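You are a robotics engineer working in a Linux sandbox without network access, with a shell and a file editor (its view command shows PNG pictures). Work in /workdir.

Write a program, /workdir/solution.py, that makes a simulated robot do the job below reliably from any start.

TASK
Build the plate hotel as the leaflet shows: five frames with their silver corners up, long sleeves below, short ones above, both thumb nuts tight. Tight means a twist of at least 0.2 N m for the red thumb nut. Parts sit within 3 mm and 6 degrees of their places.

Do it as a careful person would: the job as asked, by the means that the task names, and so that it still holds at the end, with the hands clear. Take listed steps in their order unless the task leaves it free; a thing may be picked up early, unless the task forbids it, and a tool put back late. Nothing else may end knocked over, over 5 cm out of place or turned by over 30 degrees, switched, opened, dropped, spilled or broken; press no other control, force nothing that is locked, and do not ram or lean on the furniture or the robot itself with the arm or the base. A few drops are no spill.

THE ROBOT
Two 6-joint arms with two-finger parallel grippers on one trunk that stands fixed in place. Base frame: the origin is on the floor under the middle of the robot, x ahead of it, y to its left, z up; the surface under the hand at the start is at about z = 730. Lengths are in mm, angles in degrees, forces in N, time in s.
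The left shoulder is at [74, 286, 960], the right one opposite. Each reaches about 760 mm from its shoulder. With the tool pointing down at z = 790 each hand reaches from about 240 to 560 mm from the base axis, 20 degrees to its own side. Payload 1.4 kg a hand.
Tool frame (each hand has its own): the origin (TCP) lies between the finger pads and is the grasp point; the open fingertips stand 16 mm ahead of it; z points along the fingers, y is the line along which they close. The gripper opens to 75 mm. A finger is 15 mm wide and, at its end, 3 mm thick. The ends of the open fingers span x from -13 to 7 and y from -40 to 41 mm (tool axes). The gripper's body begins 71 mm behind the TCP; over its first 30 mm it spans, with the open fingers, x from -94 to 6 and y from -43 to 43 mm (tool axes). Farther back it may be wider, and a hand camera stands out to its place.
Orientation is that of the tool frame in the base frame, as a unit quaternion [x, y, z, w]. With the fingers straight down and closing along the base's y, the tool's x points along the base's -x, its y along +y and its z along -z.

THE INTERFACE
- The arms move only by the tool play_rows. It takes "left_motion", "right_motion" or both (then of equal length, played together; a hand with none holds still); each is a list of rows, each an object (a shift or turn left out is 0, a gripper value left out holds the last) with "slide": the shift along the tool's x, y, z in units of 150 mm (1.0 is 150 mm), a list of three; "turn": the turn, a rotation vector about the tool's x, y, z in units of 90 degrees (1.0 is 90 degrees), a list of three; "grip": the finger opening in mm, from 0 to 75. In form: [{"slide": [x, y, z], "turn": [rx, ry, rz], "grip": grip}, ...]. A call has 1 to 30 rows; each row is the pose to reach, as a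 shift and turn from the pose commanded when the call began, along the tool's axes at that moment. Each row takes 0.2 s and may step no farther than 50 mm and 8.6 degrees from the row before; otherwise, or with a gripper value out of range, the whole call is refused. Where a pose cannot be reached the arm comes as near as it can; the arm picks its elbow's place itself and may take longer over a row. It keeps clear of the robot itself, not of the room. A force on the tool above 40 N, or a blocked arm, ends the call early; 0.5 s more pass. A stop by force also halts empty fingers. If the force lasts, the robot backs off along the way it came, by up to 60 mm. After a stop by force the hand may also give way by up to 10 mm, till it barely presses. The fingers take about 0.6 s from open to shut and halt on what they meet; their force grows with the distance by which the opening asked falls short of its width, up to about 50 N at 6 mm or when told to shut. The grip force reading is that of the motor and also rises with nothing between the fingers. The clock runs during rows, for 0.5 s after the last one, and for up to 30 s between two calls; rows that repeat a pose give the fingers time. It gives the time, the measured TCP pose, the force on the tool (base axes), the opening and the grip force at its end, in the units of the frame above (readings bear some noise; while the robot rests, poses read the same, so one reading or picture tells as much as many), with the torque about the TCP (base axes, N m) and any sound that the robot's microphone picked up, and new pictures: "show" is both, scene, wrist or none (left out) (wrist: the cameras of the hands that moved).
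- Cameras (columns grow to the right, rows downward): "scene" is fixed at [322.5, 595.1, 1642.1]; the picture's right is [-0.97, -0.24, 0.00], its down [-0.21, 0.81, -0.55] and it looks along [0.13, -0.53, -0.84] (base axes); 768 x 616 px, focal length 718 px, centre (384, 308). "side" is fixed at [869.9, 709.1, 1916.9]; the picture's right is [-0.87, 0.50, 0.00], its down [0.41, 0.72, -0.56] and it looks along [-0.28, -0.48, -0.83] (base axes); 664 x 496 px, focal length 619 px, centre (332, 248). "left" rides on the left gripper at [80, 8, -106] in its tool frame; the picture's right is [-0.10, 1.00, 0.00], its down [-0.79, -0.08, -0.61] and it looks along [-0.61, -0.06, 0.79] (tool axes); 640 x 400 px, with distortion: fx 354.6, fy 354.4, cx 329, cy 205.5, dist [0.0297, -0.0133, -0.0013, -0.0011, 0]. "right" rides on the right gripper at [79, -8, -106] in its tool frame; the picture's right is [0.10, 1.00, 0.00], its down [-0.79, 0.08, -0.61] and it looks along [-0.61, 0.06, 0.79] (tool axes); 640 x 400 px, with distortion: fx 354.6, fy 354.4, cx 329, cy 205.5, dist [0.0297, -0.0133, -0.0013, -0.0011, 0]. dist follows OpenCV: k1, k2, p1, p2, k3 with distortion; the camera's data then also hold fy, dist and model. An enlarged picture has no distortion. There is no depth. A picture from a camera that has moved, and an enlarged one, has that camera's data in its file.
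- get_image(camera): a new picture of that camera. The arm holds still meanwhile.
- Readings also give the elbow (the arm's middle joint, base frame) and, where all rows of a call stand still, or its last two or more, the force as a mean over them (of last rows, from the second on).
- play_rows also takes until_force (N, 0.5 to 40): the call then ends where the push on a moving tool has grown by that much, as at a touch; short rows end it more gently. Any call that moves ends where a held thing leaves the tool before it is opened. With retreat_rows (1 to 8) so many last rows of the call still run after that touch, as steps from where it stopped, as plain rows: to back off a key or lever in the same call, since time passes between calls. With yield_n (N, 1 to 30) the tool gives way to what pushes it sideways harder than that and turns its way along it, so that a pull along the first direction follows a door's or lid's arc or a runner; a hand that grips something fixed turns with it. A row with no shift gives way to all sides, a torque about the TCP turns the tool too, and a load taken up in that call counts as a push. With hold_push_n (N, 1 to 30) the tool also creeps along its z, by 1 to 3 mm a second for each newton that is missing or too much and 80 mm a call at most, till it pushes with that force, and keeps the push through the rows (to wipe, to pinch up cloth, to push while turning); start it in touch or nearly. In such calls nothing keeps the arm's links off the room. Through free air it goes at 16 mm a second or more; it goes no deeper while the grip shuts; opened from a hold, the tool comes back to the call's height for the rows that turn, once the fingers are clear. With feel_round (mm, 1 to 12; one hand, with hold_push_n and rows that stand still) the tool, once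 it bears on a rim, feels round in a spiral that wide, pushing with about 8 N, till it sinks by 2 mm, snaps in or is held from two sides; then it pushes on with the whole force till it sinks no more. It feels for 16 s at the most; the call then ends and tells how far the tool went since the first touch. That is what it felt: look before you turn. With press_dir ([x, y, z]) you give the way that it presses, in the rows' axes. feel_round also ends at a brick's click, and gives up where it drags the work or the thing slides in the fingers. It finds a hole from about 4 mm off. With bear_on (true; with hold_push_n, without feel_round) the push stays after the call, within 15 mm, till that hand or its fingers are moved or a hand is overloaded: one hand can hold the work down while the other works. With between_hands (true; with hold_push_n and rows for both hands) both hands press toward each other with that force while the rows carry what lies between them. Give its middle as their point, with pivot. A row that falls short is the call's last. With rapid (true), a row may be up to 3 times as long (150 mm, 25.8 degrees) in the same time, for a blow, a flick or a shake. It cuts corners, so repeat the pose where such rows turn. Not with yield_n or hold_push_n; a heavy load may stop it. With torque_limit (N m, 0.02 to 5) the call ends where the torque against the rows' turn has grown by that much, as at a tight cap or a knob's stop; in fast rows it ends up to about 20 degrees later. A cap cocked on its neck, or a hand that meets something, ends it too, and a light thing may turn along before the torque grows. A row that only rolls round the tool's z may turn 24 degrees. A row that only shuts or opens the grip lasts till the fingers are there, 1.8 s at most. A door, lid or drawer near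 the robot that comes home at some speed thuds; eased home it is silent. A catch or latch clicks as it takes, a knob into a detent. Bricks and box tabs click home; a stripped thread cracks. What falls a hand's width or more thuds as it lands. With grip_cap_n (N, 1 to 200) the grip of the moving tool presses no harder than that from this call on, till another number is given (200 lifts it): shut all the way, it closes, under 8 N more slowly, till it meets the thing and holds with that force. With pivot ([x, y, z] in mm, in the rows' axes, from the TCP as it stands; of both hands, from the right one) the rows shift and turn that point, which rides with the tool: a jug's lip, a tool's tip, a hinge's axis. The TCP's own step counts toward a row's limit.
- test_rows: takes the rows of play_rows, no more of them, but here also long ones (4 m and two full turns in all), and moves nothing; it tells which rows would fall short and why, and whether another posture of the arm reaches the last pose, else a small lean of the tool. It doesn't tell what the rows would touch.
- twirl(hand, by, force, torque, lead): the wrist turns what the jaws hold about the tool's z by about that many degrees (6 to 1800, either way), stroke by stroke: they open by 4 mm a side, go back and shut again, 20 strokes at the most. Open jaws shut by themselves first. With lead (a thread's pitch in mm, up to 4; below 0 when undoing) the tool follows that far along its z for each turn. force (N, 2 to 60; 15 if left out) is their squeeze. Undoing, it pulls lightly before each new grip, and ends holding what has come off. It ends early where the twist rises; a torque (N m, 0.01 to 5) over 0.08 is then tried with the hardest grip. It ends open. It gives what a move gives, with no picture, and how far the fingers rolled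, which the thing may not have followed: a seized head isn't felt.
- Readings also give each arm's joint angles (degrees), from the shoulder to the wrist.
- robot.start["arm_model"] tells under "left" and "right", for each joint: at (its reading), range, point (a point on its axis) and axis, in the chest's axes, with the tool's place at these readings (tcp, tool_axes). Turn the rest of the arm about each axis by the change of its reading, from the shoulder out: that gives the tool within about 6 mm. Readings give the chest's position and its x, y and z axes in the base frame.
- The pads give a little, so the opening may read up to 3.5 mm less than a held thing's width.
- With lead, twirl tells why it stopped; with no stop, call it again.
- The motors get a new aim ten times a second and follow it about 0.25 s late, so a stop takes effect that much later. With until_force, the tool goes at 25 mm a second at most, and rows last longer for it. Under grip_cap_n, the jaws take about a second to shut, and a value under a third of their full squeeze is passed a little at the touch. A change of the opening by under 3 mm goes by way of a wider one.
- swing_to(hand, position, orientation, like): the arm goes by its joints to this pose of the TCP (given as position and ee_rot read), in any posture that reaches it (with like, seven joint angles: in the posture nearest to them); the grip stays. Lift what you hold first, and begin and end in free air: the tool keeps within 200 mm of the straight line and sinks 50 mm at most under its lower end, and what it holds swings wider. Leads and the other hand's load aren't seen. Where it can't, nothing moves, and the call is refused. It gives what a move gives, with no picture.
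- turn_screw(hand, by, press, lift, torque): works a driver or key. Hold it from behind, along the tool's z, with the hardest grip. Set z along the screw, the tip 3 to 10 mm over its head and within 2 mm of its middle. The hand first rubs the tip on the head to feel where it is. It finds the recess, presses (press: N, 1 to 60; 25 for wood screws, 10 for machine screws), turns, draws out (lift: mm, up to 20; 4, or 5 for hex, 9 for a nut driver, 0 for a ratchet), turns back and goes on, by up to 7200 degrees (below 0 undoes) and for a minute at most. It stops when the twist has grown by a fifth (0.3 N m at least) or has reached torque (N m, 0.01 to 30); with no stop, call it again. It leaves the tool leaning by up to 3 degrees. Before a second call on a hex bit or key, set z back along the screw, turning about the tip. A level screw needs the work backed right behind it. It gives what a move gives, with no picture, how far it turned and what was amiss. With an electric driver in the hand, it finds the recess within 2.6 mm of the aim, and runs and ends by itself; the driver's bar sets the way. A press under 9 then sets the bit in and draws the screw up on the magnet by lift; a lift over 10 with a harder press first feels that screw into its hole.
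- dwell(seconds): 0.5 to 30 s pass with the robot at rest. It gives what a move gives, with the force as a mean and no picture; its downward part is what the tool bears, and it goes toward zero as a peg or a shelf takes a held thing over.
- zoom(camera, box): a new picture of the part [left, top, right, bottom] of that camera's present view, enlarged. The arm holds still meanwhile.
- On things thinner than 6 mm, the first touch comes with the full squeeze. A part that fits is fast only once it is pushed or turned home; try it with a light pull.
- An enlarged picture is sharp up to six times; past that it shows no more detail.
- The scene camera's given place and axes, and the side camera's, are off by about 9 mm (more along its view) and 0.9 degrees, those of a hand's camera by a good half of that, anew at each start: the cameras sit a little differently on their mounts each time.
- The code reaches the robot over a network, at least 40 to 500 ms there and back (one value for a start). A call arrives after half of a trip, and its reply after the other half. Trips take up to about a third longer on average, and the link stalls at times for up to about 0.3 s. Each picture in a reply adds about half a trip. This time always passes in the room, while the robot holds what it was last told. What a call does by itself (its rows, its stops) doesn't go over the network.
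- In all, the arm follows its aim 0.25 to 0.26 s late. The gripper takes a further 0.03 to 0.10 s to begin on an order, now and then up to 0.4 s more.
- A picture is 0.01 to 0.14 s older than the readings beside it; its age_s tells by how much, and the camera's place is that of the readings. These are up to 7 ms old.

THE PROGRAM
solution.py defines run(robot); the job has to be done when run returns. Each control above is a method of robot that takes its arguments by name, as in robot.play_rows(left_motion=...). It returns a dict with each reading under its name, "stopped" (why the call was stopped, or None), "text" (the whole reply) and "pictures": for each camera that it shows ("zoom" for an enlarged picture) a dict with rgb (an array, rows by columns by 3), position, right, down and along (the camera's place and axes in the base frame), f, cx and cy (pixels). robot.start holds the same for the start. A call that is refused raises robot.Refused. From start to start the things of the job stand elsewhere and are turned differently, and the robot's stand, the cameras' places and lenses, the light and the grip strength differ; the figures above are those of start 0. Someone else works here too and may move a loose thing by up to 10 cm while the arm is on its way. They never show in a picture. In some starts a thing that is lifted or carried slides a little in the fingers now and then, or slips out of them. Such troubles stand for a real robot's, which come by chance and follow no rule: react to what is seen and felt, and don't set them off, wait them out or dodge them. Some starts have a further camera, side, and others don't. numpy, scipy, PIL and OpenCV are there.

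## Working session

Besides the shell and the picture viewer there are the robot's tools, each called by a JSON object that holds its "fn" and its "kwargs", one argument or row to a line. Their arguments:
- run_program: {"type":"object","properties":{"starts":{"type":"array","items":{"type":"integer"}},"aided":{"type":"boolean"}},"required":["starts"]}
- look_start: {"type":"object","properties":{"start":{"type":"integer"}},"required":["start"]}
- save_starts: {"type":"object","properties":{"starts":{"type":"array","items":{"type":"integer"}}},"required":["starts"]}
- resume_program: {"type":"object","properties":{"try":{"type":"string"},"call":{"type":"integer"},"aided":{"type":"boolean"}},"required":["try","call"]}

Start 0 reads:
t: 0.0
left_position: [268.6, 51.8, 954.7]
left_ee_rot: [0.005, 1.0, 0.002, 0.003]
left_ft_force: [0.3, -0.2, 0.6]
left_wrist_torque: [0.06, 0.01, 0.0]
left_opening: 75.0
left_gripper_force: 0.1
left_joint angles: [44.8, 18.2, 0.0, 89.1, 72.7, 90.5, 44.2]
left_elbow: [133.0, 227.7, 1211.0]
right_position: [313.0, -239.8, 981.4]
right_ee_rot: [-0.002, 1.0, 0.005, -0.001]
right_ft_force: [-0.5, -0.1, -0.2]
right_wrist_torque: [0.0, 0.0, 0.02]
right_opening: 75.0
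right_gripper_force: 0.0
right_joint angles: [11.2, 6.8, 0.0, 97.1, 76.1, 89.4, 10.9]
right_elbow: [109.9, -290.1, 1222.0]
chest position: [-0.1, 0.2, 960.1]
chest axes: [[1.0, -0.0004, 0.0], [0.0004, 1.0, 0.0], [0.0, 0.0, 1.0]]
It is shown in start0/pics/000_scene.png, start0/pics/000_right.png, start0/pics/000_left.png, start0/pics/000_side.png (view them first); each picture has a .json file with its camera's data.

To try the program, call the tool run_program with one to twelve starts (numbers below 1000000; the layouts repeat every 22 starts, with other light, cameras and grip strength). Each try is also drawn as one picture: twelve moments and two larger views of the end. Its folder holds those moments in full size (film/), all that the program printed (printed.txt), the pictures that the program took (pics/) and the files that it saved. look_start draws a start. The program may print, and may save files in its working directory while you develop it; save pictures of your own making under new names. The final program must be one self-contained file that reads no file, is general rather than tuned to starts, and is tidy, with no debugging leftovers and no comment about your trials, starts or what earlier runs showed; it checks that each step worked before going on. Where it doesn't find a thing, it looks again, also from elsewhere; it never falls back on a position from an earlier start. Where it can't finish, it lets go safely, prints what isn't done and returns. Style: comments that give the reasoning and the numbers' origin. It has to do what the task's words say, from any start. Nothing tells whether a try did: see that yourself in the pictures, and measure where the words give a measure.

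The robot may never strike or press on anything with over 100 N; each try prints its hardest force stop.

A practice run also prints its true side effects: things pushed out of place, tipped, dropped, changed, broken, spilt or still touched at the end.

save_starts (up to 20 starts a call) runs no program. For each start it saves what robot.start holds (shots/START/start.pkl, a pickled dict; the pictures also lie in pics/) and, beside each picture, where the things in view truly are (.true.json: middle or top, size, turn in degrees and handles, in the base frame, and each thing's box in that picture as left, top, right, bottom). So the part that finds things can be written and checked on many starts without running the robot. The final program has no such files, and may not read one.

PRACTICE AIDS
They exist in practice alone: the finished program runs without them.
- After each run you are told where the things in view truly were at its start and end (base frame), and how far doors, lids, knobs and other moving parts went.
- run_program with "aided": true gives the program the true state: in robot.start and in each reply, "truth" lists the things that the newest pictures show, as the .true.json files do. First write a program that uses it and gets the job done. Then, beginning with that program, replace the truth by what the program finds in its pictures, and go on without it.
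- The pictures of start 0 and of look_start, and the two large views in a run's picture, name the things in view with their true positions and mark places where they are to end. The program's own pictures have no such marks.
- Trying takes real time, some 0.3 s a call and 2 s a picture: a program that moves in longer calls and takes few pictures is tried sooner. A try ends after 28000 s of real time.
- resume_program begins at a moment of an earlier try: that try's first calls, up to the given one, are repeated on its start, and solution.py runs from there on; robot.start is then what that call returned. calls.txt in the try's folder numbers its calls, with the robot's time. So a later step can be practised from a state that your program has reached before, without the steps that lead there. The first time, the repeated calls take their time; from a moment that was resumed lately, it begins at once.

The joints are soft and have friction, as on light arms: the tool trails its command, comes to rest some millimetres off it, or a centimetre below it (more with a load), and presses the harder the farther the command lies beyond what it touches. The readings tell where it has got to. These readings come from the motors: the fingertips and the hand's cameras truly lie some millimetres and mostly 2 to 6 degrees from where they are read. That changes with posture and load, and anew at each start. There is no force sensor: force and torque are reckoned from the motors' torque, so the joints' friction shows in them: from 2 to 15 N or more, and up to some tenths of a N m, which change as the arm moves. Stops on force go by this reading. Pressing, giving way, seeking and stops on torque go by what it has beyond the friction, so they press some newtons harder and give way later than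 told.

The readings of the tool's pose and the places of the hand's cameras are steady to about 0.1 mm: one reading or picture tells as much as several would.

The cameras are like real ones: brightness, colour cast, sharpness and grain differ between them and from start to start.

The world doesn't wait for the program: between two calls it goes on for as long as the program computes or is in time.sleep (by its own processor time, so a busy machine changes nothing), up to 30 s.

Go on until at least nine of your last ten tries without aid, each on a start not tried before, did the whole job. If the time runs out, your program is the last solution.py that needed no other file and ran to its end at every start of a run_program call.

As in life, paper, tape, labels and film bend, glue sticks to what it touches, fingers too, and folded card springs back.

```bash
cd /workdir; ls -laR . | head -50; nproc; free -g; python3 -c "import numpy, scipy, cv2, PIL; print(numpy.__version__, scipy.__version__, cv2.__version__, PIL.__version__)"; python3 --version
```

```text
.:
total 16
drwxr-xr-x  4 agent agent 4096 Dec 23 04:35 .
drwxr-xr-x 22 root  root  4096 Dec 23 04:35 ..
drwxr-xr-x  2 agent agent 4096 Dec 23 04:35 pics
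drwxr-xr-x  3 agent agent 4096 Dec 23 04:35 start0

./pics:
total 8
drwxr-xr-x 2 agent agent 4096 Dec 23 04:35 .
drwxr-xr-x 4 agent agent 4096 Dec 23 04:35 ..

./start0:
total 12
drwxr-xr-x 3 agent agent 4096 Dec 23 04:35 .
drwxr-xr-x 4 agent agent 4096 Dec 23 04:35 ..
drwxr-xr-x 2 agent agent 4096 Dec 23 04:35 pics

./start0/pics:
total 1892
drwxr-xr-x 2 agent agent   4096 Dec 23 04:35 .
drwxr-xr-x 3 agent agent   4096 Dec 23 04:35 ..
-rw-r--r-- 1 agent agent    275 Jan  1  1970 000_left.json
-rw-r--r-- 1 agent agent 352223 Jan  1  1970 000_left.png
-rw-r--r-- 1 agent agent    276 Jan  1  1970 000_right.json
-rw-r--r-- 1 agent agent 309945 Jan  1  1970 000_right.png
-rw-r--r-- 1 agent agent    196 Jan  1  1970 000_scene.json
-rw-r--r-- 1 agent agent 765627 Jan  1  1970 000_scene.png
-rw-r--r-- 1 agent agent    196 Jan  1  1970 000_side.json
-rw-r--r-- 1 agent agent 483259 Jan  1  1970 000_side.png
2
               total        used        free      shared  buff/cache   available
Mem:               3           0           3           0           0           3
Swap:              0           0           0
2.3.5 1.16.1 4.12.0 12.3.0
Python 3.13.15
```

View /workdir/start0/pics/000_scene.png

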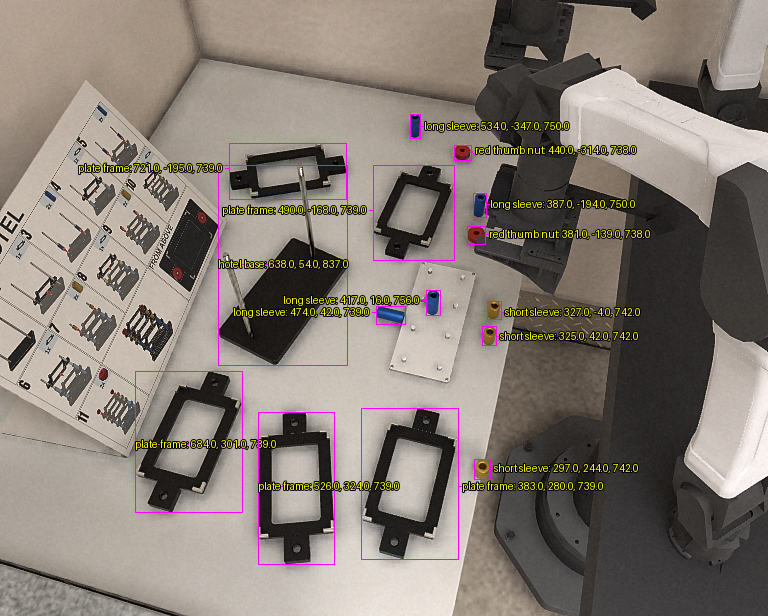

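View /workdir/start0/pics/000_right.png

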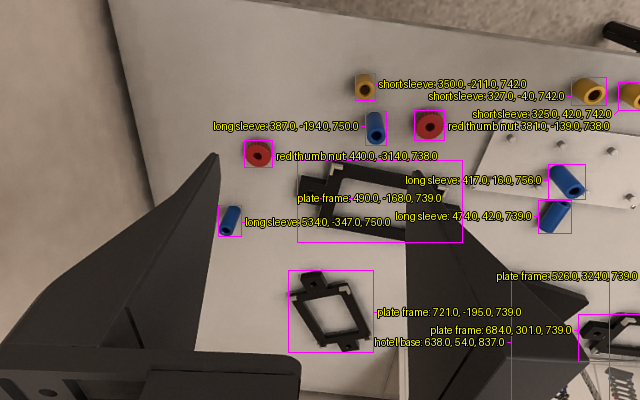

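View /workdir/start0/pics/000_left.png

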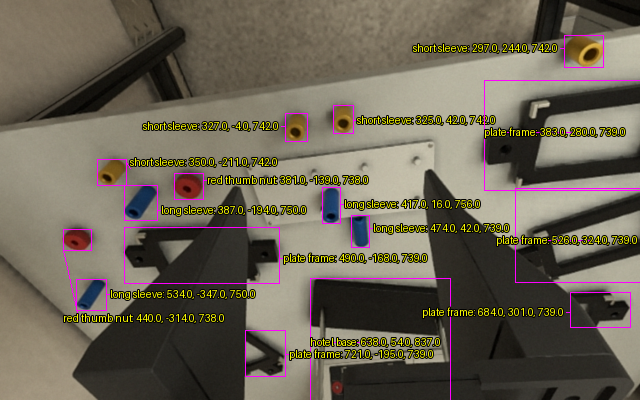

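View /workdir/start0/pics/000_side.png

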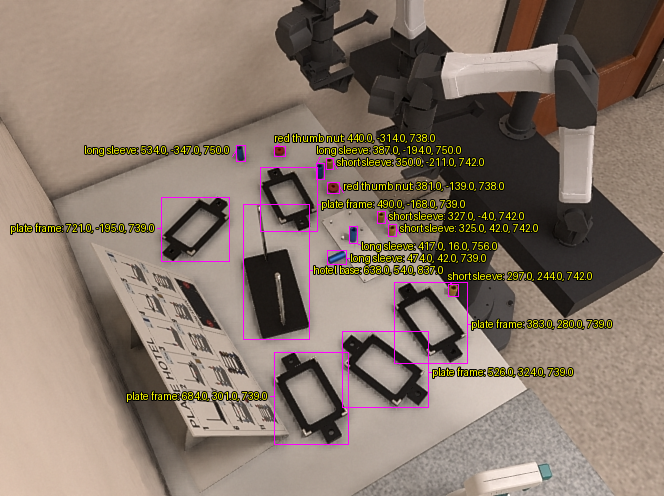

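{"fn": "save_starts", "kwargs": {
  "starts": [0,1,2,3,4,5,6,7,8,9,10,11,12,13,14,15,16,17,18,19]
}}

```text
shots/0: start.pkl, pics/000_scene.true.json, pics/000_right.true.json, pics/000_left.true.json, pics/000_side.true.json
shots/1: start.pkl, pics/000_scene.true.json, pics/000_right.true.json, pics/000_left.true.json, pics/000_side.true.json
shots/2: start.pkl, pics/000_scene.true.json, pics/000_right.true.json, pics/000_left.true.json, pics/000_side.true.json
shots/3: start.pkl, pics/000_scene.true.json, pics/000_right.true.json, pics/000_left.true.json, pics/000_side.true.json
shots/4: start.pkl, pics/000_scene.true.json, pics/000_right.true.json, pics/000_left.true.json, pics/000_side.true.json
shots/5: start.pkl, pics/000_scene.true.json, pics/000_right.true.json, pics/000_left.true.json, pics/000_side.true.json
shots/6: start.pkl, pics/000_scene.true.json, pics/000_right.true.json, pics/000_left.true.json, pics/000_side.true.json
shots/7: start.pkl, pics/000_scene.true.json, pics/000_right.true.json, pics/000_left.true.json, pics/000_side.true.json
shots/8: start.pkl, pics/000_scene.true.json, pics/000_right.true.json, pics/000_left.true.json, pics/000_side.true.json
shots/9: start.pkl, pics/000_scene.true.json, pics/000_right.true.json, pics/000_left.true.json, pics/000_side.true.json
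shots/10: start.pkl, pics/000_scene.true.json, pics/000_right.true.json, pics/000_left.true.json, pics/000_side.true.json
shots/11: start.pkl, pics/000_scene.true.json, pics/000_right.true.json, pics/000_left.true.json, pics/000_side.true.json
shots/12: start.pkl, pics/000_scene.true.json, pics/000_right.true.json, pics/000_left.true.json, pics/000_side.true.json
shots/13: start.pkl, pics/000_scene.true.json, pics/000_right.true.json, pics/000_left.true.json, pics/000_side.true.json
shots/14: start.pkl, pics/000_scene.true.json, pics/000_right.true.json, pics/000_left.true.json, pics/000_side.true.json
shots/15: start.pkl, pics/000_scene.true.json, pics/000_right.true.json, pics/000_left.true.json, pics/000_side.true.json
shots/16: start.pkl, pics/000_scene.true.json, pics/000_right.true.json, pics/000_left.true.json, pics/000_side.true.json
shots/17: start.pkl, pics/000_scene.true.json, pics/000_right.true.json, pics/000_left.true.json, pics/000_side.true.json
shots/18: start.pkl, pics/000_scene.true.json, pics/000_right.true.json, pics/000_left.true.json, pics/000_side.true.json
shots/19: start.pkl, pics/000_scene.true.json, pics/000_right.true.json, pics/000_left.true.json, pics/000_side.true.json
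```

```bash
cd /workdir; cat start0/pics/*.json; ls -R shots | head -40
```

```text
{"position": [189.2, 60.0, 1060.9], "right": [0.1078, 0.9941, 0.0068], "down": [0.7828, -0.0891, 0.6159], "along": [0.6129, -0.0611, -0.7878], "f": 354.6, "cx": 329.0, "cy": 205.5, "fy": 354.4, "dist": [0.0297, -0.0133, -0.0013, -0.0011, 0], "model": "radial", "age_s": 0.02}{"position": [234.5, -248.5, 1087.1], "right": [-0.102, 0.9948, 0.0113], "down": [0.7882, 0.0738, 0.6109], "along": [0.6068, 0.0712, -0.7916], "f": 354.6, "cx": 329.0, "cy": 205.5, "fy": 354.4, "dist": [0.0297, -0.0133, -0.0013, -0.0011, 0], "model": "radial", "age_s": 0.025}{"position": [322.5, 595.1, 1642.1], "right": [-0.9695, -0.245, 0.0], "down": [-0.2052, 0.8119, -0.5466], "along": [0.1339, -0.5299, -0.8374], "f": 718.0, "cx": 384.0, "cy": 308.0, "age_s": 0.043}{"position": [869.9, 709.1, 1916.9], "right": [-0.8657, 0.5005, 0.0], "down": [0.4148, 0.7175, -0.5595], "along": [-0.2801, -0.4844, -0.8288], "f": 619.2, "cx": 332.0, "cy": 248.0, "age_s": 0.026}shots:
0
1
10
11
12
13
14
15
16
17
18
19
2
3
4
5
6
7
8
9

shots/0:
pics
start.pkl

shots/0/pics:
000_left.json
000_left.png
000_left.true.json
000_right.json
000_right.png
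000_right.true.json
000_scene.json
000_scene.png
000_scene.true.json
000_side.json
000_side.png
000_side.true.json
```

{"fn": "save_starts", "kwargs": {
  "starts": [20,21,22,23,24,25,26,27,28,29,30,31,32,33,34,35,36,37,38,39]
}}

```text
shots/20: start.pkl, pics/000_scene.true.json, pics/000_right.true.json, pics/000_left.true.json, pics/000_side.true.json
shots/21: start.pkl, pics/000_scene.true.json, pics/000_right.true.json, pics/000_left.true.json, pics/000_side.true.json
shots/22: start.pkl, pics/000_scene.true.json, pics/000_right.true.json, pics/000_left.true.json, pics/000_side.true.json
shots/23: start.pkl, pics/000_scene.true.json, pics/000_right.true.json, pics/000_left.true.json, pics/000_side.true.json
shots/24: start.pkl, pics/000_scene.true.json, pics/000_right.true.json, pics/000_left.true.json, pics/000_side.true.json
shots/25: start.pkl, pics/000_scene.true.json, pics/000_right.true.json, pics/000_left.true.json, pics/000_side.true.json
shots/26: start.pkl, pics/000_scene.true.json, pics/000_right.true.json, pics/000_left.true.json, pics/000_side.true.json
shots/27: start.pkl, pics/000_scene.true.json, pics/000_right.true.json, pics/000_left.true.json, pics/000_side.true.json
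shots/28: start.pkl, pics/000_scene.true.json, pics/000_right.true.json, pics/000_left.true.json, pics/000_side.true.json
shots/29: start.pkl, pics/000_scene.true.json, pics/000_right.true.json, pics/000_left.true.json, pics/000_side.true.json
shots/30: start.pkl, pics/000_scene.true.json, pics/000_right.true.json, pics/000_left.true.json, pics/000_side.true.json
shots/31: start.pkl, pics/000_scene.true.json, pics/000_right.true.json, pics/000_left.true.json, pics/000_side.true.json
shots/32: start.pkl, pics/000_scene.true.json, pics/000_right.true.json, pics/000_left.true.json, pics/000_side.true.json
shots/33: start.pkl, pics/000_scene.true.json, pics/000_right.true.json, pics/000_left.true.json, pics/000_side.true.json
shots/34: start.pkl, pics/000_scene.true.json, pics/000_right.true.json, pics/000_left.true.json, pics/000_side.true.json
shots/35: start.pkl, pics/000_scene.true.json, pics/000_right.true.json, pics/000_left.true.json, pics/000_side.true.json
shots/36: start.pkl, pics/000_scene.true.json, pics/000_right.true.json, pics/000_left.true.json, pics/000_side.true.json
shots/37: start.pkl, pics/000_scene.true.json, pics/000_right.true.json, pics/000_left.true.json, pics/000_side.true.json
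shots/38: start.pkl, pics/000_scene.true.json, pics/000_right.true.json, pics/000_left.true.json, pics/000_side.true.json
shots/39: start.pkl, pics/000_scene.true.json, pics/000_right.true.json, pics/000_left.true.json, pics/000_side.true.json
```

```bash
cd /workdir; cat shots/0/pics/000_scene.true.json; echo; python3 -c "
import pickle
d=pickle.load(open('shots/0/start.pkl','rb'))
for k,v in d.items():
    if k=='pictures':
        for c,p in v.items(): print(c,{a:(b if a!='rgb' else b.shape) for a,b in p.items()})
    else: print(k,':',v)
"
```

```text
{"time_s": 0.0, "things": [{"name": "hotel base", "centre": [638.0, 54.0, 837.0], "size": [204.0, 104.0, 214.0], "yaw": 76.0, "tilt": 0, "foot_top_z": [730.0, 944.0], "box": [218, 165, 347, 365]}, {"name": "plate frame", "centre": [684.0, 301.0, 739.0], "size": [198.0, 94.0, 18.0], "yaw": -90.0, "tilt": 0, "foot_top_z": [730.0, 748.0], "box": [135, 371, 242, 512]}, {"name": "long sleeve", "centre": [474.0, 42.0, 739.0], "size": [18.0, 18.0, 40.0], "yaw": 89.0, "tilt": 90, "foot_top_z": [728.0, 749.0], "box": [376, 306, 405, 324]}, {"name": "long sleeve", "centre": [417.0, 16.0, 756.0], "size": [18.0, 18.0, 40.0], "yaw": -110.0, "tilt": 0, "foot_top_z": [736.0, 776.0], "box": [426, 290, 440, 315]}, {"name": "plate frame", "centre": [721.0, -195.0, 739.0], "size": [198.0, 94.0, 18.0], "yaw": 27.0, "tilt": 0, "foot_top_z": [730.0, 748.0], "box": [229, 143, 346, 199]}, {"name": "long sleeve", "centre": [387.0, -194.0, 750.0], "size": [18.0, 18.0, 40.0], "yaw": 87.0, "tilt": 0, "foot_top_z": [730.0, 770.0], "box": [473, 193, 486, 217]}, {"name": "long sleeve", "centre": [534.0, -347.0, 750.0], "size": [18.0, 18.0, 40.0], "yaw": -47.0, "tilt": 0, "foot_top_z": [730.0, 770.0], "box": [410, 114, 420, 138]}, {"name": "plate frame",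 "centre": [526.0, 324.0, 739.0], "size": [198.0, 94.0, 18.0], "yaw": -70.0, "tilt": 0, "foot_top_z": [730.0, 748.0], "box": [258, 412, 334, 564]}, {"name": "short sleeve", "centre": [297.0, 244.0, 742.0], "size": [18.0, 18.0, 24.0], "yaw": -33.0, "tilt": 0, "foot_top_z": [730.0, 754.0], "box": [474, 459, 490, 479]}, {"name": "short sleeve", "centre": [350.0, -211.0, 742.0], "size": [18.0, 18.0, 24.0], "yaw": 166.0, "tilt": 0, "foot_top_z": [730.0, 754.0]}, {"name": "plate frame", "centre": [490.0, -168.0, 739.0], "size": [198.0, 94.0, 18.0], "yaw": 85.0, "tilt": 0, "foot_top_z": [730.0, 748.0], "box": [373, 165, 454, 260]}, {"name": "short sleeve", "centre": [325.0, 42.0, 742.0], "size": [18.0, 18.0, 24.0], "yaw": -148.0, "tilt": 0, "foot_top_z": [730.0, 754.0], "box": [482, 326, 496, 345]}, {"name": "short sleeve", "centre": [327.0, -4.0, 742.0], "size": [18.0, 18.0, 24.0], "yaw": 162.0, "tilt": 0, "foot_top_z": [730.0, 754.0], "box": [487, 301, 501, 319]}, {"name": "plate frame", "centre": [383.0, 280.0, 739.0], "size": [198.0, 94.0, 18.0], "yaw": -90.0, "tilt": 0, "foot_top_z": [730.0, 748.0], "box": [361, 408, 458, 559]}, {"name": "red thumb nut", "centre": [440.0, -314.0, 738.0], "size": [27.0, 27.0, 16.0], "yaw": -56.0, "tilt": 0, "foot_top_z": [730.0, 746.0], "box": [454, 145, 471, 160]}, {"name": "red thumb nut", "centre": [381.0, -139.0, 738.0], "size": [27.0, 27.0, 16.0], "yaw": 159.0, "tilt": 0, "foot_top_z": [730.0, 746.0], "box": [467, 226, 485, 244]}]}
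stopped : None
text : t: 0.0
left_position: [268.6, 51.8, 954.7]
left_ee_rot: [0.005, 1.0, 0.002, 0.003]
left_ft_force: [0.3, -0.2, 0.6]
left_wrist_torque: [0.06, 0.01, 0.0]
left_opening: 75.0
left_gripper_force: 0.1
left_joint angles: [44.8, 18.2, 0.0, 89.1, 72.7, 90.5, 44.2]
left_elbow: [133.0, 227.7, 1211.0]
right_position: [313.0, -239.8, 981.4]
right_ee_rot: [-0.002, 1.0, 0.005, -0.001]
right_ft_force: [-0.5, -0.1, -0.2]
right_wrist_torque: [0.0, 0.0, 0.02]
right_opening: 75.0
right_gripper_force: 0.0
right_joint angles: [11.2, 6.8, 0.0, 97.1, 76.1, 89.4, 10.9]
right_elbow: [109.9, -290.1, 1222.0]
chest position: [-0.1, 0.2, 960.1]
chest axes: [[1.0, -0.0004, 0.0], [0.0004, 1.0, 0.0], [0.0, 0.0, 1.0]]
t : 0.0
left_position : [268.6, 51.8, 954.7]
left_ee_rot : [0.005, 1.0, 0.002, 0.003]
left_ft_force : [0.3, -0.2, 0.6]
left_wrist_torque : [0.06, 0.01, 0.0]
left_opening : 75.0
left_gripper_force : 0.1
left_joint angles : [44.8, 18.2, 0.0, 89.1, 72.7, 90.5, 44.2]
left_elbow : [133.0, 227.7, 1211.0]
right_position : [313.0, -239.8, 981.4]
right_ee_rot : [-0.002, 1.0, 0.005, -0.001]
right_ft_force : [-0.5, -0.1, -0.2]
right_wrist_torque : [0.0, 0.0, 0.02]
right_opening : 75.0
right_gripper_force : 0.0
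right_joint angles : [11.2, 6.8, 0.0, 97.1, 76.1, 89.4, 10.9]
right_elbow : [109.9, -290.1, 1222.0]
chest position : [-0.1, 0.2, 960.1]
chest axes : [[1.0, -0.0004, 0.0], [0.0004, 1.0, 0.0], [0.0, 0.0, 1.0]]
scene {'position': array([ 322.5,  595.1, 1642.1]), 'right': array([-0.9695, -0.245 ,  0.    ]), 'down': array([-0.2052,  0.8119, -0.5466]), 'along': array([ 0.1339, -0.5299, -0.8374]), 'f': 718.0, 'cx': 384.0, 'cy': 308.0, 'age_s': 0.043, 'rgb': (616, 768, 3)}
right {'position': array([ 234.5, -248.5, 1087.1]), 'right': array([-0.102 ,  0.9948,  0.0113]), 'down': array([0.7882, 0.0738, 0.6109]), 'along': array([ 0.6068,  0.0712, -0.7916]), 'f': 354.6, 'cx': 329.0, 'cy': 205.5, 'fy': 354.4, 'dist': array([ 0.0297, -0.0133, -0.0013, -0.0011,  0.    ]), 'model': 'radial', 'age_s': 0.025, 'rgb': (400, 640, 3)}
left {'position': array([ 189.2,   60. , 1060.9]), 'right': array([0.1078, 0.9941, 0.0068]), 'down': array([ 0.7828, -0.0891,  0.6159]), 'along': array([ 0.6129, -0.0611, -0.7878]), 'f': 354.6, 'cx': 329.0, 'cy': 205.5, 'fy': 354.4, 'dist': array([ 0.0297, -0.0133, -0.0013, -0.0011,  0.    ]), 'model': 'radial', 'age_s': 0.02, 'rgb': (400, 640, 3)}
side {'position': array([ 869.9,  709.1, 1916.9]), 'right': array([-0.8657,  0.5005,  0.    ]), 'down': array([ 0.4148,  0.7175, -0.5595]), 'along': array([-0.2801, -0.4844, -0.8288]), 'f': 619.2, 'cx': 332.0, 'cy': 248.0, 'age_s': 0.026, 'rgb': (496, 664, 3)}
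arm_model : {'left': {'at': [44.75, 18.24, 0.0, 89.05, 72.7, 90.48, 44.17], 'range': [[-148.0, 173.0], [-88.0, 118.0], [0.0, 0.0], [2.0, 175.0], [-88.0, 88.0], [2.0, 178.0], [-118.0, 118.0]], 'point': [[60.0, 300.0, -40.9], [74.2, 285.9, 0.0], [74.2, 285.9, 0.0], [132.9, 227.7, 250.7], [311.7, 50.5, 235.2], [339.7, 22.7, 161.2], [311.9, 50.7, 125.9]], 'axis': [[0.0, 0.0, -1.0], [0.704, 0.7102, 0.0], [0.0, 0.0, 0.0], [0.704, 0.7102, 0.0], [0.704, 0.7102, 0.0], [0.7102, -0.704, 0.0002], [-0.006, -0.0058, 1.0]], 'slides': [False, False, False, False, False, False, False], 'tcp': [268.7, 51.9, -5.4], 'tool_axes': [[-0.9999, 0.0101, -0.0059], [0.0101, 0.9999, 0.0059], [0.006, 0.0058, -1.0]]}, 'right': {'at': [11.17, 6.76, 0.0, 97.14, 76.1, 89.37, 10.91], 'range': [[-148.0, 173.0], [-88.0, 118.0], [0.0, 0.0], [2.0, 175.0], [-88.0, 88.0], [2.0, 178.0], [-118.0, 118.0]], 'point': [[60.0, -300.0, -40.9], [79.6, -296.1, 0.0], [79.6, -296.1, 0.0], [110.1, -290.1, 262.2], [357.6, -241.2, 261.6], [396.3, -233.6, 187.6], [357.5, -240.9, 152.3]], 'axis': [[0.0, 0.0, 1.0], [-0.1936, 0.9811, 0.0], [0.0, 0.0, 0.0], [-0.1936, 0.9811, 0.0], [-0.1936, 0.9811, 0.0], [-0.9811, -0.1936, -0.0001], [-0.0021, 0.0108, -0.9999]], 'slides': [False, False, False, False, False, False, False], 'tcp': [313.2, -239.7, 21.4], 'tool_axes': [[-1.0, -0.0045, 0.002], [-0.0045, 0.9999, 0.0108], [-0.0021, 0.0108, -0.9999]]}}
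```

View /workdir/shots/0/pics/000_scene.png

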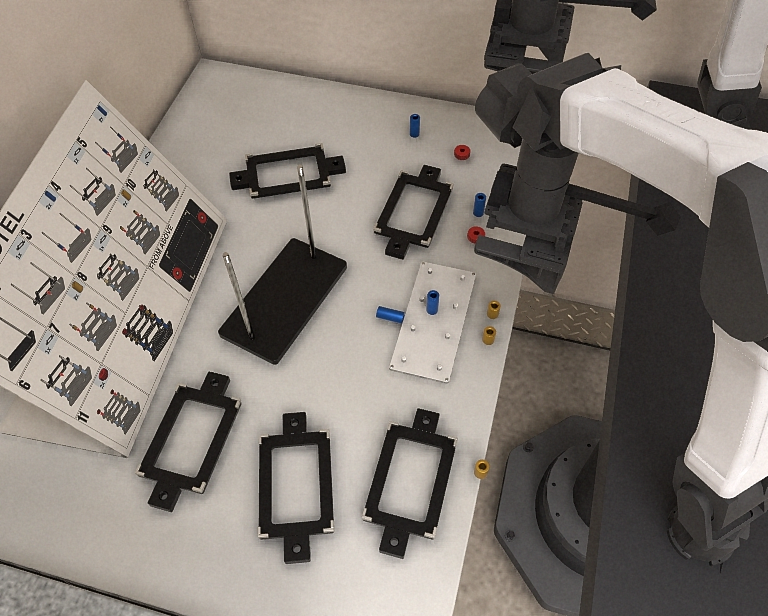

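```bash
cd /workdir; mkdir -p dev; cat > dev/mont.py <<'E'
import sys
from PIL import Image, ImageDraw
def mont(paths,out,cols=3,scale=1.0,labels=None):
    ims=[Image.open(p).convert('RGB') for p in paths]
    w=int(max(i.width for i in ims)*scale);h=int(max(i.height for i in ims)*scale)
    rows=(len(ims)+cols-1)//cols
    M=Image.new('RGB',(w*cols,h*rows))
    for k,i in enumerate(ims):
        i=i.resize((int(i.width*scale),int(i.height*scale)),Image.LANCZOS)
        ImageDraw.Draw(i).text((3,3),labels[k] if labels else paths[k][-30:],fill=(255,0,0))
        M.paste(i,(w*(k%cols),h*(k//cols)))
    M.save(out)
if __name__=='__main__':
    mont(sys.argv[4:],sys.argv[1],int(sys.argv[2]),float(sys.argv[3]))
E
python3 dev/mont.py dev/m1.png 3 0.8 shots/{1,2,3,4,5,6}/pics/000_scene.png
python3 dev/mont.py dev/m2.png 3 0.8 shots/{7,8,9,10,11,12}/pics/000_scene.png
python3 dev/mont.py dev/m3.png 3 0.8 shots/{13,14,15,16,17,18}/pics/000_scene.png
python3 dev/mont.py dev/m4.png 3 0.8 shots/{19,20,21,22,23,24}/pics/000_scene.png
python3 - <<'E'
import json,glob,os
for s in range(40):
    th={}
    for f in glob.glob(f'shots/{s}/pics/*.true.json'):
        for t in json.load(open(f))['things']:
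            th[(t['name'],tuple(t['centre']))]=t
    print(s, 'side' if os.path.exists(f'shots/{s}/pics/000_side.png') else '', len(th))
    if s<24:
      for n in ['hotel base','plate frame','long sleeve','short sleeve','red thumb nut']:
        print('   ',n,[(tuple(int(x) for x in t['centre']),int(t['yaw']) if n in('hotel base','plate frame') or t['tilt'] else '',t['tilt']) for k,t in th.items() if k[0]==n])
      print('   other',[t for k,t in th.items() if k[0] not in ['hotel base','plate frame','long sleeve','short sleeve','red thumb nut']])
E
```

```text
0 side 16
    hotel base [((638, 54, 837), 76, 0)]
    plate frame [((684, 301, 739), -90, 0), ((721, -195, 739), 27, 0), ((526, 324, 739), -70, 0), ((490, -168, 739), 85, 0), ((383, 280, 739), -90, 0)]
    long sleeve [((474, 42, 739), 89, 90), ((417, 16, 756), '', 0), ((387, -194, 750), '', 0), ((534, -347, 750), '', 0)]
    short sleeve [((297, 244, 742), '', 0), ((350, -211, 742), '', 0), ((325, 42, 742), '', 0), ((327, -4, 742), '', 0)]
    red thumb nut [((440, -314, 738), '', 0), ((381, -139, 738), '', 0)]
   other []
1 side 16
    hotel base [((555, 30, 837), -90, 0)]
    plate frame [((643, 346, 739), -103, 0), ((756, -170, 739), -49, 0), ((510, 301, 739), -88, 0), ((536, -248, 739), -87, 0), ((383, 263, 739), -81, 0)]
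    long sleeve [((683, 48, 750), '', 0), ((317, -10, 750), '', 0), ((480, 101, 750), '', 0), ((474, -49, 739), 93, 90)]
    short sleeve [((436, -129, 742), '', 0), ((380, 97, 748), '', 0), ((643, 100, 742), '', 0), ((326, -99, 742), '', 0)]
    red thumb nut [((348, -221, 738), '', 0), ((437, -244, 738), '', 0)]
   other []
2 side 16
    hotel base [((523, 40, 837), -87, 0)]
    plate frame [((661, 323, 739), -94, 0), ((605, -234, 739), 82, 0), ((533, 345, 739), 89, 0), ((427, -317, 739), 48, 0), ((385, 305, 739), -115, 0)]
    long sleeve [((416, -181, 750), '', 0), ((388, -136, 750), '', 0), ((677, -5, 750), '', 0), ((370, -182, 750), '', 0)]
    short sleeve [((434, -29, 748), '', 0), ((413, 51, 748), '', 0), ((623, 124, 742), '', 0), ((678, 59, 742), '', 0)]
    red thumb nut [((437, -130, 738), '', 0), ((301, -4, 738), '', 0)]
   other []
3 side 16
    hotel base [((496, -67, 837), -87, 0)]
    plate frame [((593, 267, 739), 77, 0), ((747, -194, 739), -1, 0), ((456, 199, 739), -89, 0), ((481, -382, 739), 174, 0), ((320, 197, 739), -104, 0)]
    long sleeve [((371, -167, 756), '', 0), ((647, -97, 750), '', 0), ((417, 70, 750), '', 0), ((358, -22, 756), '', 0)]
    short sleeve [((341, -302, 742), '', 0), ((537, 103, 742), '', 0), ((281, -184, 742), '', 0), ((287, -286, 742), '', 0)]
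    red thumb nut [((472, -225, 738), '', 0), ((488, -274, 738), '', 0)]
   other []
4 side 16
    hotel base [((602, -1, 837), -86, 0)]
    plate frame [((676, 243, 739), -90, 0), ((757, -284, 739), -18, 0), ((561, 256, 739), -92, 0), ((565, -283, 739), -94, 0), ((427, 279, 739), -83, 0)]
    long sleeve [((751, -75, 750), '', 0), ((430, -89, 756), '', 0), ((380, 93, 750), '', 0), ((449, -155, 750), '', 0)]
    short sleeve [((457, -275, 742), '', 0), ((385, -281, 742), '', 0), ((692, 3, 742), '', 0), ((645, -146, 742), '', 0)]
    red thumb nut [((509, -457, 738), '', 0), ((406, -329, 738), '', 0)]
   other []
5 side 16
    hotel base [((596, 32, 837), -125, 0)]
    plate frame [((634, 279, 739), -98, 0), ((682, -233, 739), -100, 0), ((503, 278, 739), -95, 0), ((536, -202, 739), -85, 0), ((371, 294, 739), -94, 0)]
    long sleeve [((355, 148, 750), '', 0), ((309, -244, 750), '', 0), ((335, -357, 750), '', 0), ((445, -89, 750), '', 0)]
    short sleeve [((371, -267, 742), '', 0), ((425, -195, 742), '', 0), ((353, -157, 742), '', 0), ((331, -14, 742), '', 0)]
    red thumb nut [((356, -83, 738), '', 0), ((513, -352, 738), '', 0)]
   other []
6 side 16
    hotel base [((498, 18, 837), -86, 0)]
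    plate frame [((585, 283, 739), -95, 0), ((588, -240, 739), 84, 0), ((459, 256, 739), -86, 0), ((442, -282, 739), -99, 0), ((340, 278, 739), -90, 0)]
    long sleeve [((598, 17, 750), '', 0), ((333, -179, 750), '', 0), ((683, -85, 750), '', 0), ((627, -31, 750), '', 0)]
    short sleeve [((418, 60, 739), -90, 90), ((276, 79, 742), '', 0), ((275, -135, 742), '', 0), ((348, 2, 748), '', 0)]
    red thumb nut [((364, -125, 738), '', 0), ((312, -317, 738), '', 0)]
   other []
7 side 16
    hotel base [((565, 26, 837), -79, 0)]
    plate frame [((646, 288, 739), -94, 0), ((775, -189, 739), 46, 0), ((512, 277, 739), -95, 0), ((464, -231, 739), -102, 0), ((386, 244, 739), -88, 0)]
    long sleeve [((379, 45, 756), '', 0), ((315, -62, 750), '', 0), ((349, -240, 750), '', 0), ((417, 35, 756), '', 0)]
    short sleeve [((334, 107, 742), '', 0), ((690, 31, 742), '', 0), ((368, -188, 742), '', 0), ((327, -9, 742), '', 0)]
    red thumb nut [((492, -403, 738), '', 0), ((565, -328, 738), '', 0)]
   other []
8 side 16
    hotel base [((590, 7, 837), 94, 0)]
    plate frame [((651, 323, 739), -95, 0), ((768, -211, 739), 69, 0), ((511, 299, 739), -94, 0), ((553, -316, 739), 105, 0), ((381, 300, 739), -85, 0)]
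    long sleeve [((668, 141, 750), '', 0), ((454, -171, 750), '', 0), ((491, 25, 750), '', 0), ((386, 160, 750), '', 0)]
    short sleeve [((325, 162, 742), '', 0), ((354, -249, 742), '', 0), ((398, -101, 742), '', 0), ((450, -123, 742), '', 0)]
    red thumb nut [((523, 147, 738), '', 0), ((405, -161, 738), '', 0)]
   other []
9 side 16
    hotel base [((454, 6, 837), -90, 0)]
    plate frame [((539, 243, 739), -85, 0), ((688, -276, 739), 72, 0), ((405, 304, 739), -86, 0), ((405, -220, 739), -89, 0), ((278, 267, 739), -85, 0)]
    long sleeve [((552, -61, 750), '', 0), ((315, 80, 756), '', 0), ((582, 18, 750), '', 0), ((323, -147, 750), '', 0)]
    short sleeve [((367, -21, 742), '', 0), ((228, 103, 742), '', 0), ((259, -235, 742), '', 0), ((597, -61, 742), '', 0)]
    red thumb nut [((590, -124, 738), '', 0), ((312, -202, 738), '', 0)]
   other []
10 side 16
    hotel base [((568, -3, 837), -91, 0)]
    plate frame [((644, 218, 739), -92, 0), ((663, -245, 739), 110, 0), ((517, 269, 739), -86, 0), ((494, -355, 739), -90, 0), ((383, 230, 739), -90, 0)]
    long sleeve [((329, -56, 750), '', 0), ((429, -58, 756), '', 0), ((458, 124, 750), '', 0), ((433, -177, 750), '', 0)]
    short sleeve [((420, 30, 748), '', 0), ((484, 74, 742), '', 0), ((552, -191, 742), '', 0), ((325, -130, 742), '', 0)]
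    red thumb nut [((378, -293, 738), '', 0), ((373, -345, 738), '', 0)]
   other []
11 side 16
    hotel base [((480, -31, 837), -90, 0)]
    plate frame [((573, 227, 739), -87, 0), ((708, -283, 739), 12, 0), ((457, 232, 739), -91, 0), ((473, -266, 739), -89, 0), ((335, 230, 739), -86, 0)]
    long sleeve [((385, -146, 750), '', 0), ((625, 1, 750), '', 0), ((275, -153, 750), '', 0), ((434, 104, 750), '', 0)]
    short sleeve [((486, 101, 742), '', 0), ((290, 102, 742), '', 0), ((569, 42, 742), '', 0), ((350, -197, 742), '', 0)]
    red thumb nut [((408, -431, 738), '', 0), ((325, -265, 738), '', 0)]
   other []
12 side 16
    hotel base [((583, 40, 837), -9, 0)]
    plate frame [((627, 324, 739), -94, 0), ((701, -285, 739), 64, 0), ((507, 282, 739), -91, 0), ((428, -338, 739), -138, 0), ((379, 304, 739), 96, 0)]
    long sleeve [((676, 136, 750), '', 0), ((509, -65, 750), '', 0), ((559, -127, 750), '', 0), ((422, -11, 756), '', 0)]
    short sleeve [((357, 169, 742), '', 0), ((348, -71, 739), 102, 90), ((449, -122, 742), '', 0), ((512, -109, 742), '', 0)]
    red thumb nut [((378, -197, 738), '', 0), ((358, -114, 738), '', 0)]
   other []
13 side 16
    hotel base [((595, -96, 837), 89, 0)]
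    plate frame [((629, 158, 739), -95, 0), ((713, -353, 739), -153, 0), ((498, 159, 739), -94, 0), ((485, -343, 739), 88, 0), ((365, 212, 739), -91, 0)]
    long sleeve [((722, -197, 750), '', 0), ((327, -176, 750), '', 0), ((326, 6, 750), '', 0), ((403, -232, 750), '', 0)]
    short sleeve [((490, 11, 742), '', 0), ((344, -399, 742), '', 0), ((376, -351, 742), '', 0), ((379, 75, 742), '', 0)]
    red thumb nut [((338, -42, 738), '', 0), ((402, -292, 738), '', 0)]
   other []
14 side 16
    hotel base [((598, 6, 837), -96, 0)]
    plate frame [((653, 270, 739), -86, 0), ((748, -245, 739), 138, 0), ((517, 232, 739), -89, 0), ((535, -237, 739), -77, 0), ((396, 297, 739), -85, 0)]
    long sleeve [((434, -141, 750), '', 0), ((341, -114, 750), '', 0), ((472, -100, 750), '', 0), ((315, -5, 750), '', 0)]
    short sleeve [((326, -52, 742), '', 0), ((345, -246, 742), '', 0), ((422, -316, 742), '', 0), ((310, 160, 742), '', 0)]
    red thumb nut [((464, 54, 738), -93, 3), ((555, -379, 738), '', 0)]
   other []
15 side 16
    hotel base [((581, 67, 837), 32, 0)]
    plate frame [((627, 291, 739), -88, 0), ((764, -141, 739), -159, 0), ((507, 282, 739), -91, 0), ((550, -243, 739), -91, 0), ((382, 307, 739), -83, 0)]
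    long sleeve [((406, -247, 750), '', 0), ((434, 42, 756), '', 0), ((395, 117, 756), '', 0), ((354, -229, 750), '', 0)]
    short sleeve [((324, -142, 742), '', 0), ((387, -98, 742), '', 0), ((342, -53, 742), '', 0), ((328, -9, 742), '', 0)]
    red thumb nut [((463, -107, 738), '', 0), ((459, -251, 738), '', 0)]
   other []
16 side 16
    hotel base [((582, -12, 837), 26, 0)]
    plate frame [((658, 277, 739), -89, 0), ((683, -233, 739), -44, 0), ((501, 210, 739), -90, 0), ((507, -259, 739), -84, 0), ((381, 313, 739), -90, 0)]
    long sleeve [((419, -101, 750), '', 0), ((683, 119, 750), '', 0), ((357, -163, 750), '', 0), ((335, 167, 750), '', 0)]
    short sleeve [((600, 128, 742), '', 0), ((370, -236, 742), '', 0), ((331, -322, 742), '', 0), ((389, 35, 748), '', 0)]
    red thumb nut [((379, -298, 738), '', 0), ((364, -372, 738), '', 0)]
   other []
17 side 16
    hotel base [((496, -51, 837), -82, 0)]
    plate frame [((605, 208, 739), -97, 0), ((689, -226, 739), -13, 0), ((468, 224, 739), -85, 0), ((476, -356, 739), 64, 0), ((334, 243, 739), -94, 0)]
    long sleeve [((366, -84, 756), '', 0), ((476, 89, 750), '', 0), ((353, 61, 756), '', 0), ((620, -73, 750), '', 0)]
    short sleeve [((261, -188, 742), '', 0), ((378, -207, 742), '', 0), ((656, 42, 742), '', 0), ((283, -312, 742), '', 0)]
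    red thumb nut [((311, -236, 738), '', 0), ((291, -52, 738), '', 0)]
   other []
18 side 16
    hotel base [((464, 30, 837), -93, 0)]
    plate frame [((636, 311, 739), -81, 0), ((666, -283, 739), 168, 0), ((433, 353, 739), -92, 0), ((436, -247, 739), -93, 0), ((308, 313, 739), 82, 0)]
    long sleeve [((379, -116, 750), '', 0), ((599, 43, 750), '', 0), ((413, 160, 750), '', 0), ((585, 129, 750), '', 0)]
    short sleeve [((312, 170, 742), '', 0), ((540, 193, 742), '', 0), ((280, 15, 742), '', 0), ((327, -139, 742), '', 0)]
    red thumb nut [((327, -246, 738), '', 0), ((351, -182, 738), '', 0)]
   other []
19 side 16
    hotel base [((590, -37, 837), 176, 0)]
    plate frame [((631, 167, 739), -84, 0), ((745, -332, 739), 58, 0), ((508, 216, 739), -91, 0), ((566, -332, 739), -76, 0), ((377, 165, 739), -99, 0)]
    long sleeve [((593, -174, 750), '', 0), ((333, -14, 750), '', 0), ((333, -223, 750), '', 0), ((323, -181, 750), '', 0)]
    short sleeve [((408, -96, 748), '', 0), ((688, -163, 742), '', 0), ((335, -103, 742), '', 0), ((399, -422, 742), '', 0)]
    red thumb nut [((425, -223, 738), '', 0), ((380, -331, 738), '', 0)]
   other []
20 side 16
    hotel base [((579, -10, 837), -91, 0)]
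    plate frame [((667, 232, 739), -90, 0), ((720, -284, 739), 86, 0), ((543, 225, 739), -92, 0), ((522, -290, 739), -82, 0), ((393, 245, 739), 97, 0)]
    long sleeve [((689, -20, 750), '', 0), ((484, 79, 750), '', 0), ((378, -208, 750), '', 0), ((360, -167, 750), '', 0)]
    short sleeve [((337, 28, 742), '', 0), ((561, -153, 742), '', 0), ((435, -405, 742), '', 0), ((452, -145, 742), '', 0)]
    red thumb nut [((406, -286, 738), '', 0), ((334, -404, 738), '', 0)]
   other []
21 side 16
    hotel base [((455, 30, 837), -90, 0)]
    plate frame [((543, 307, 739), -104, 0), ((592, -205, 739), -16, 0), ((399, 258, 739), -93, 0), ((412, -252, 739), -88, 0), ((283, 286, 739), -91, 0)]
    long sleeve [((648, 54, 750), '', 0), ((367, 48, 750), '', 0), ((566, 25, 750), '', 0), ((307, 49, 756), '', 0)]
    short sleeve [((237, 58, 742), '', 0), ((344, 127, 748), '', 0), ((225, -70, 742), '', 0), ((432, -107, 742), '', 0)]
    red thumb nut [((317, -94, 738), '', 0), ((319, -182, 738), '', 0)]
   other []
22 side 16
    hotel base [((638, 54, 837), 76, 0)]
    plate frame [((684, 301, 739), -90, 0), ((721, -195, 739), 27, 0), ((526, 324, 739), -70, 0), ((490, -168, 739), 85, 0), ((383, 280, 739), -90, 0)]
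    long sleeve [((474, 42, 739), 89, 90), ((417, 16, 756), '', 0), ((387, -194, 750), '', 0), ((534, -347, 750), '', 0)]
    short sleeve [((297, 244, 742), '', 0), ((350, -211, 742), '', 0), ((325, 42, 742), '', 0), ((327, -4, 742), '', 0)]
    red thumb nut [((440, -314, 738), '', 0), ((381, -139, 738), '', 0)]
   other []
23 side 16
    hotel base [((555, 30, 837), -90, 0)]
    plate frame [((643, 346, 739), -103, 0), ((756, -170, 739), -49, 0), ((510, 301, 739), -88, 0), ((536, -248, 739), -87, 0), ((383, 263, 739), -81, 0)]
    long sleeve [((683, 48, 750), '', 0), ((317, -10, 750), '', 0), ((480, 101, 750), '', 0), ((474, -49, 739), 93, 90)]
    short sleeve [((436, -129, 742), '', 0), ((380, 97, 748), '', 0), ((643, 100, 742), '', 0), ((326, -99, 742), '', 0)]
    red thumb nut [((348, -221, 738), '', 0), ((437, -244, 738), '', 0)]
   other []
24 side 16
25 side 16
26 side 16
27 side 16
28 side 16
29 side 16
30 side 16
31 side 16
32 side 16
33 side 16
34 side 16
35 side 16
36 side 16
37 side 16
38 side 16
39 side 16
```

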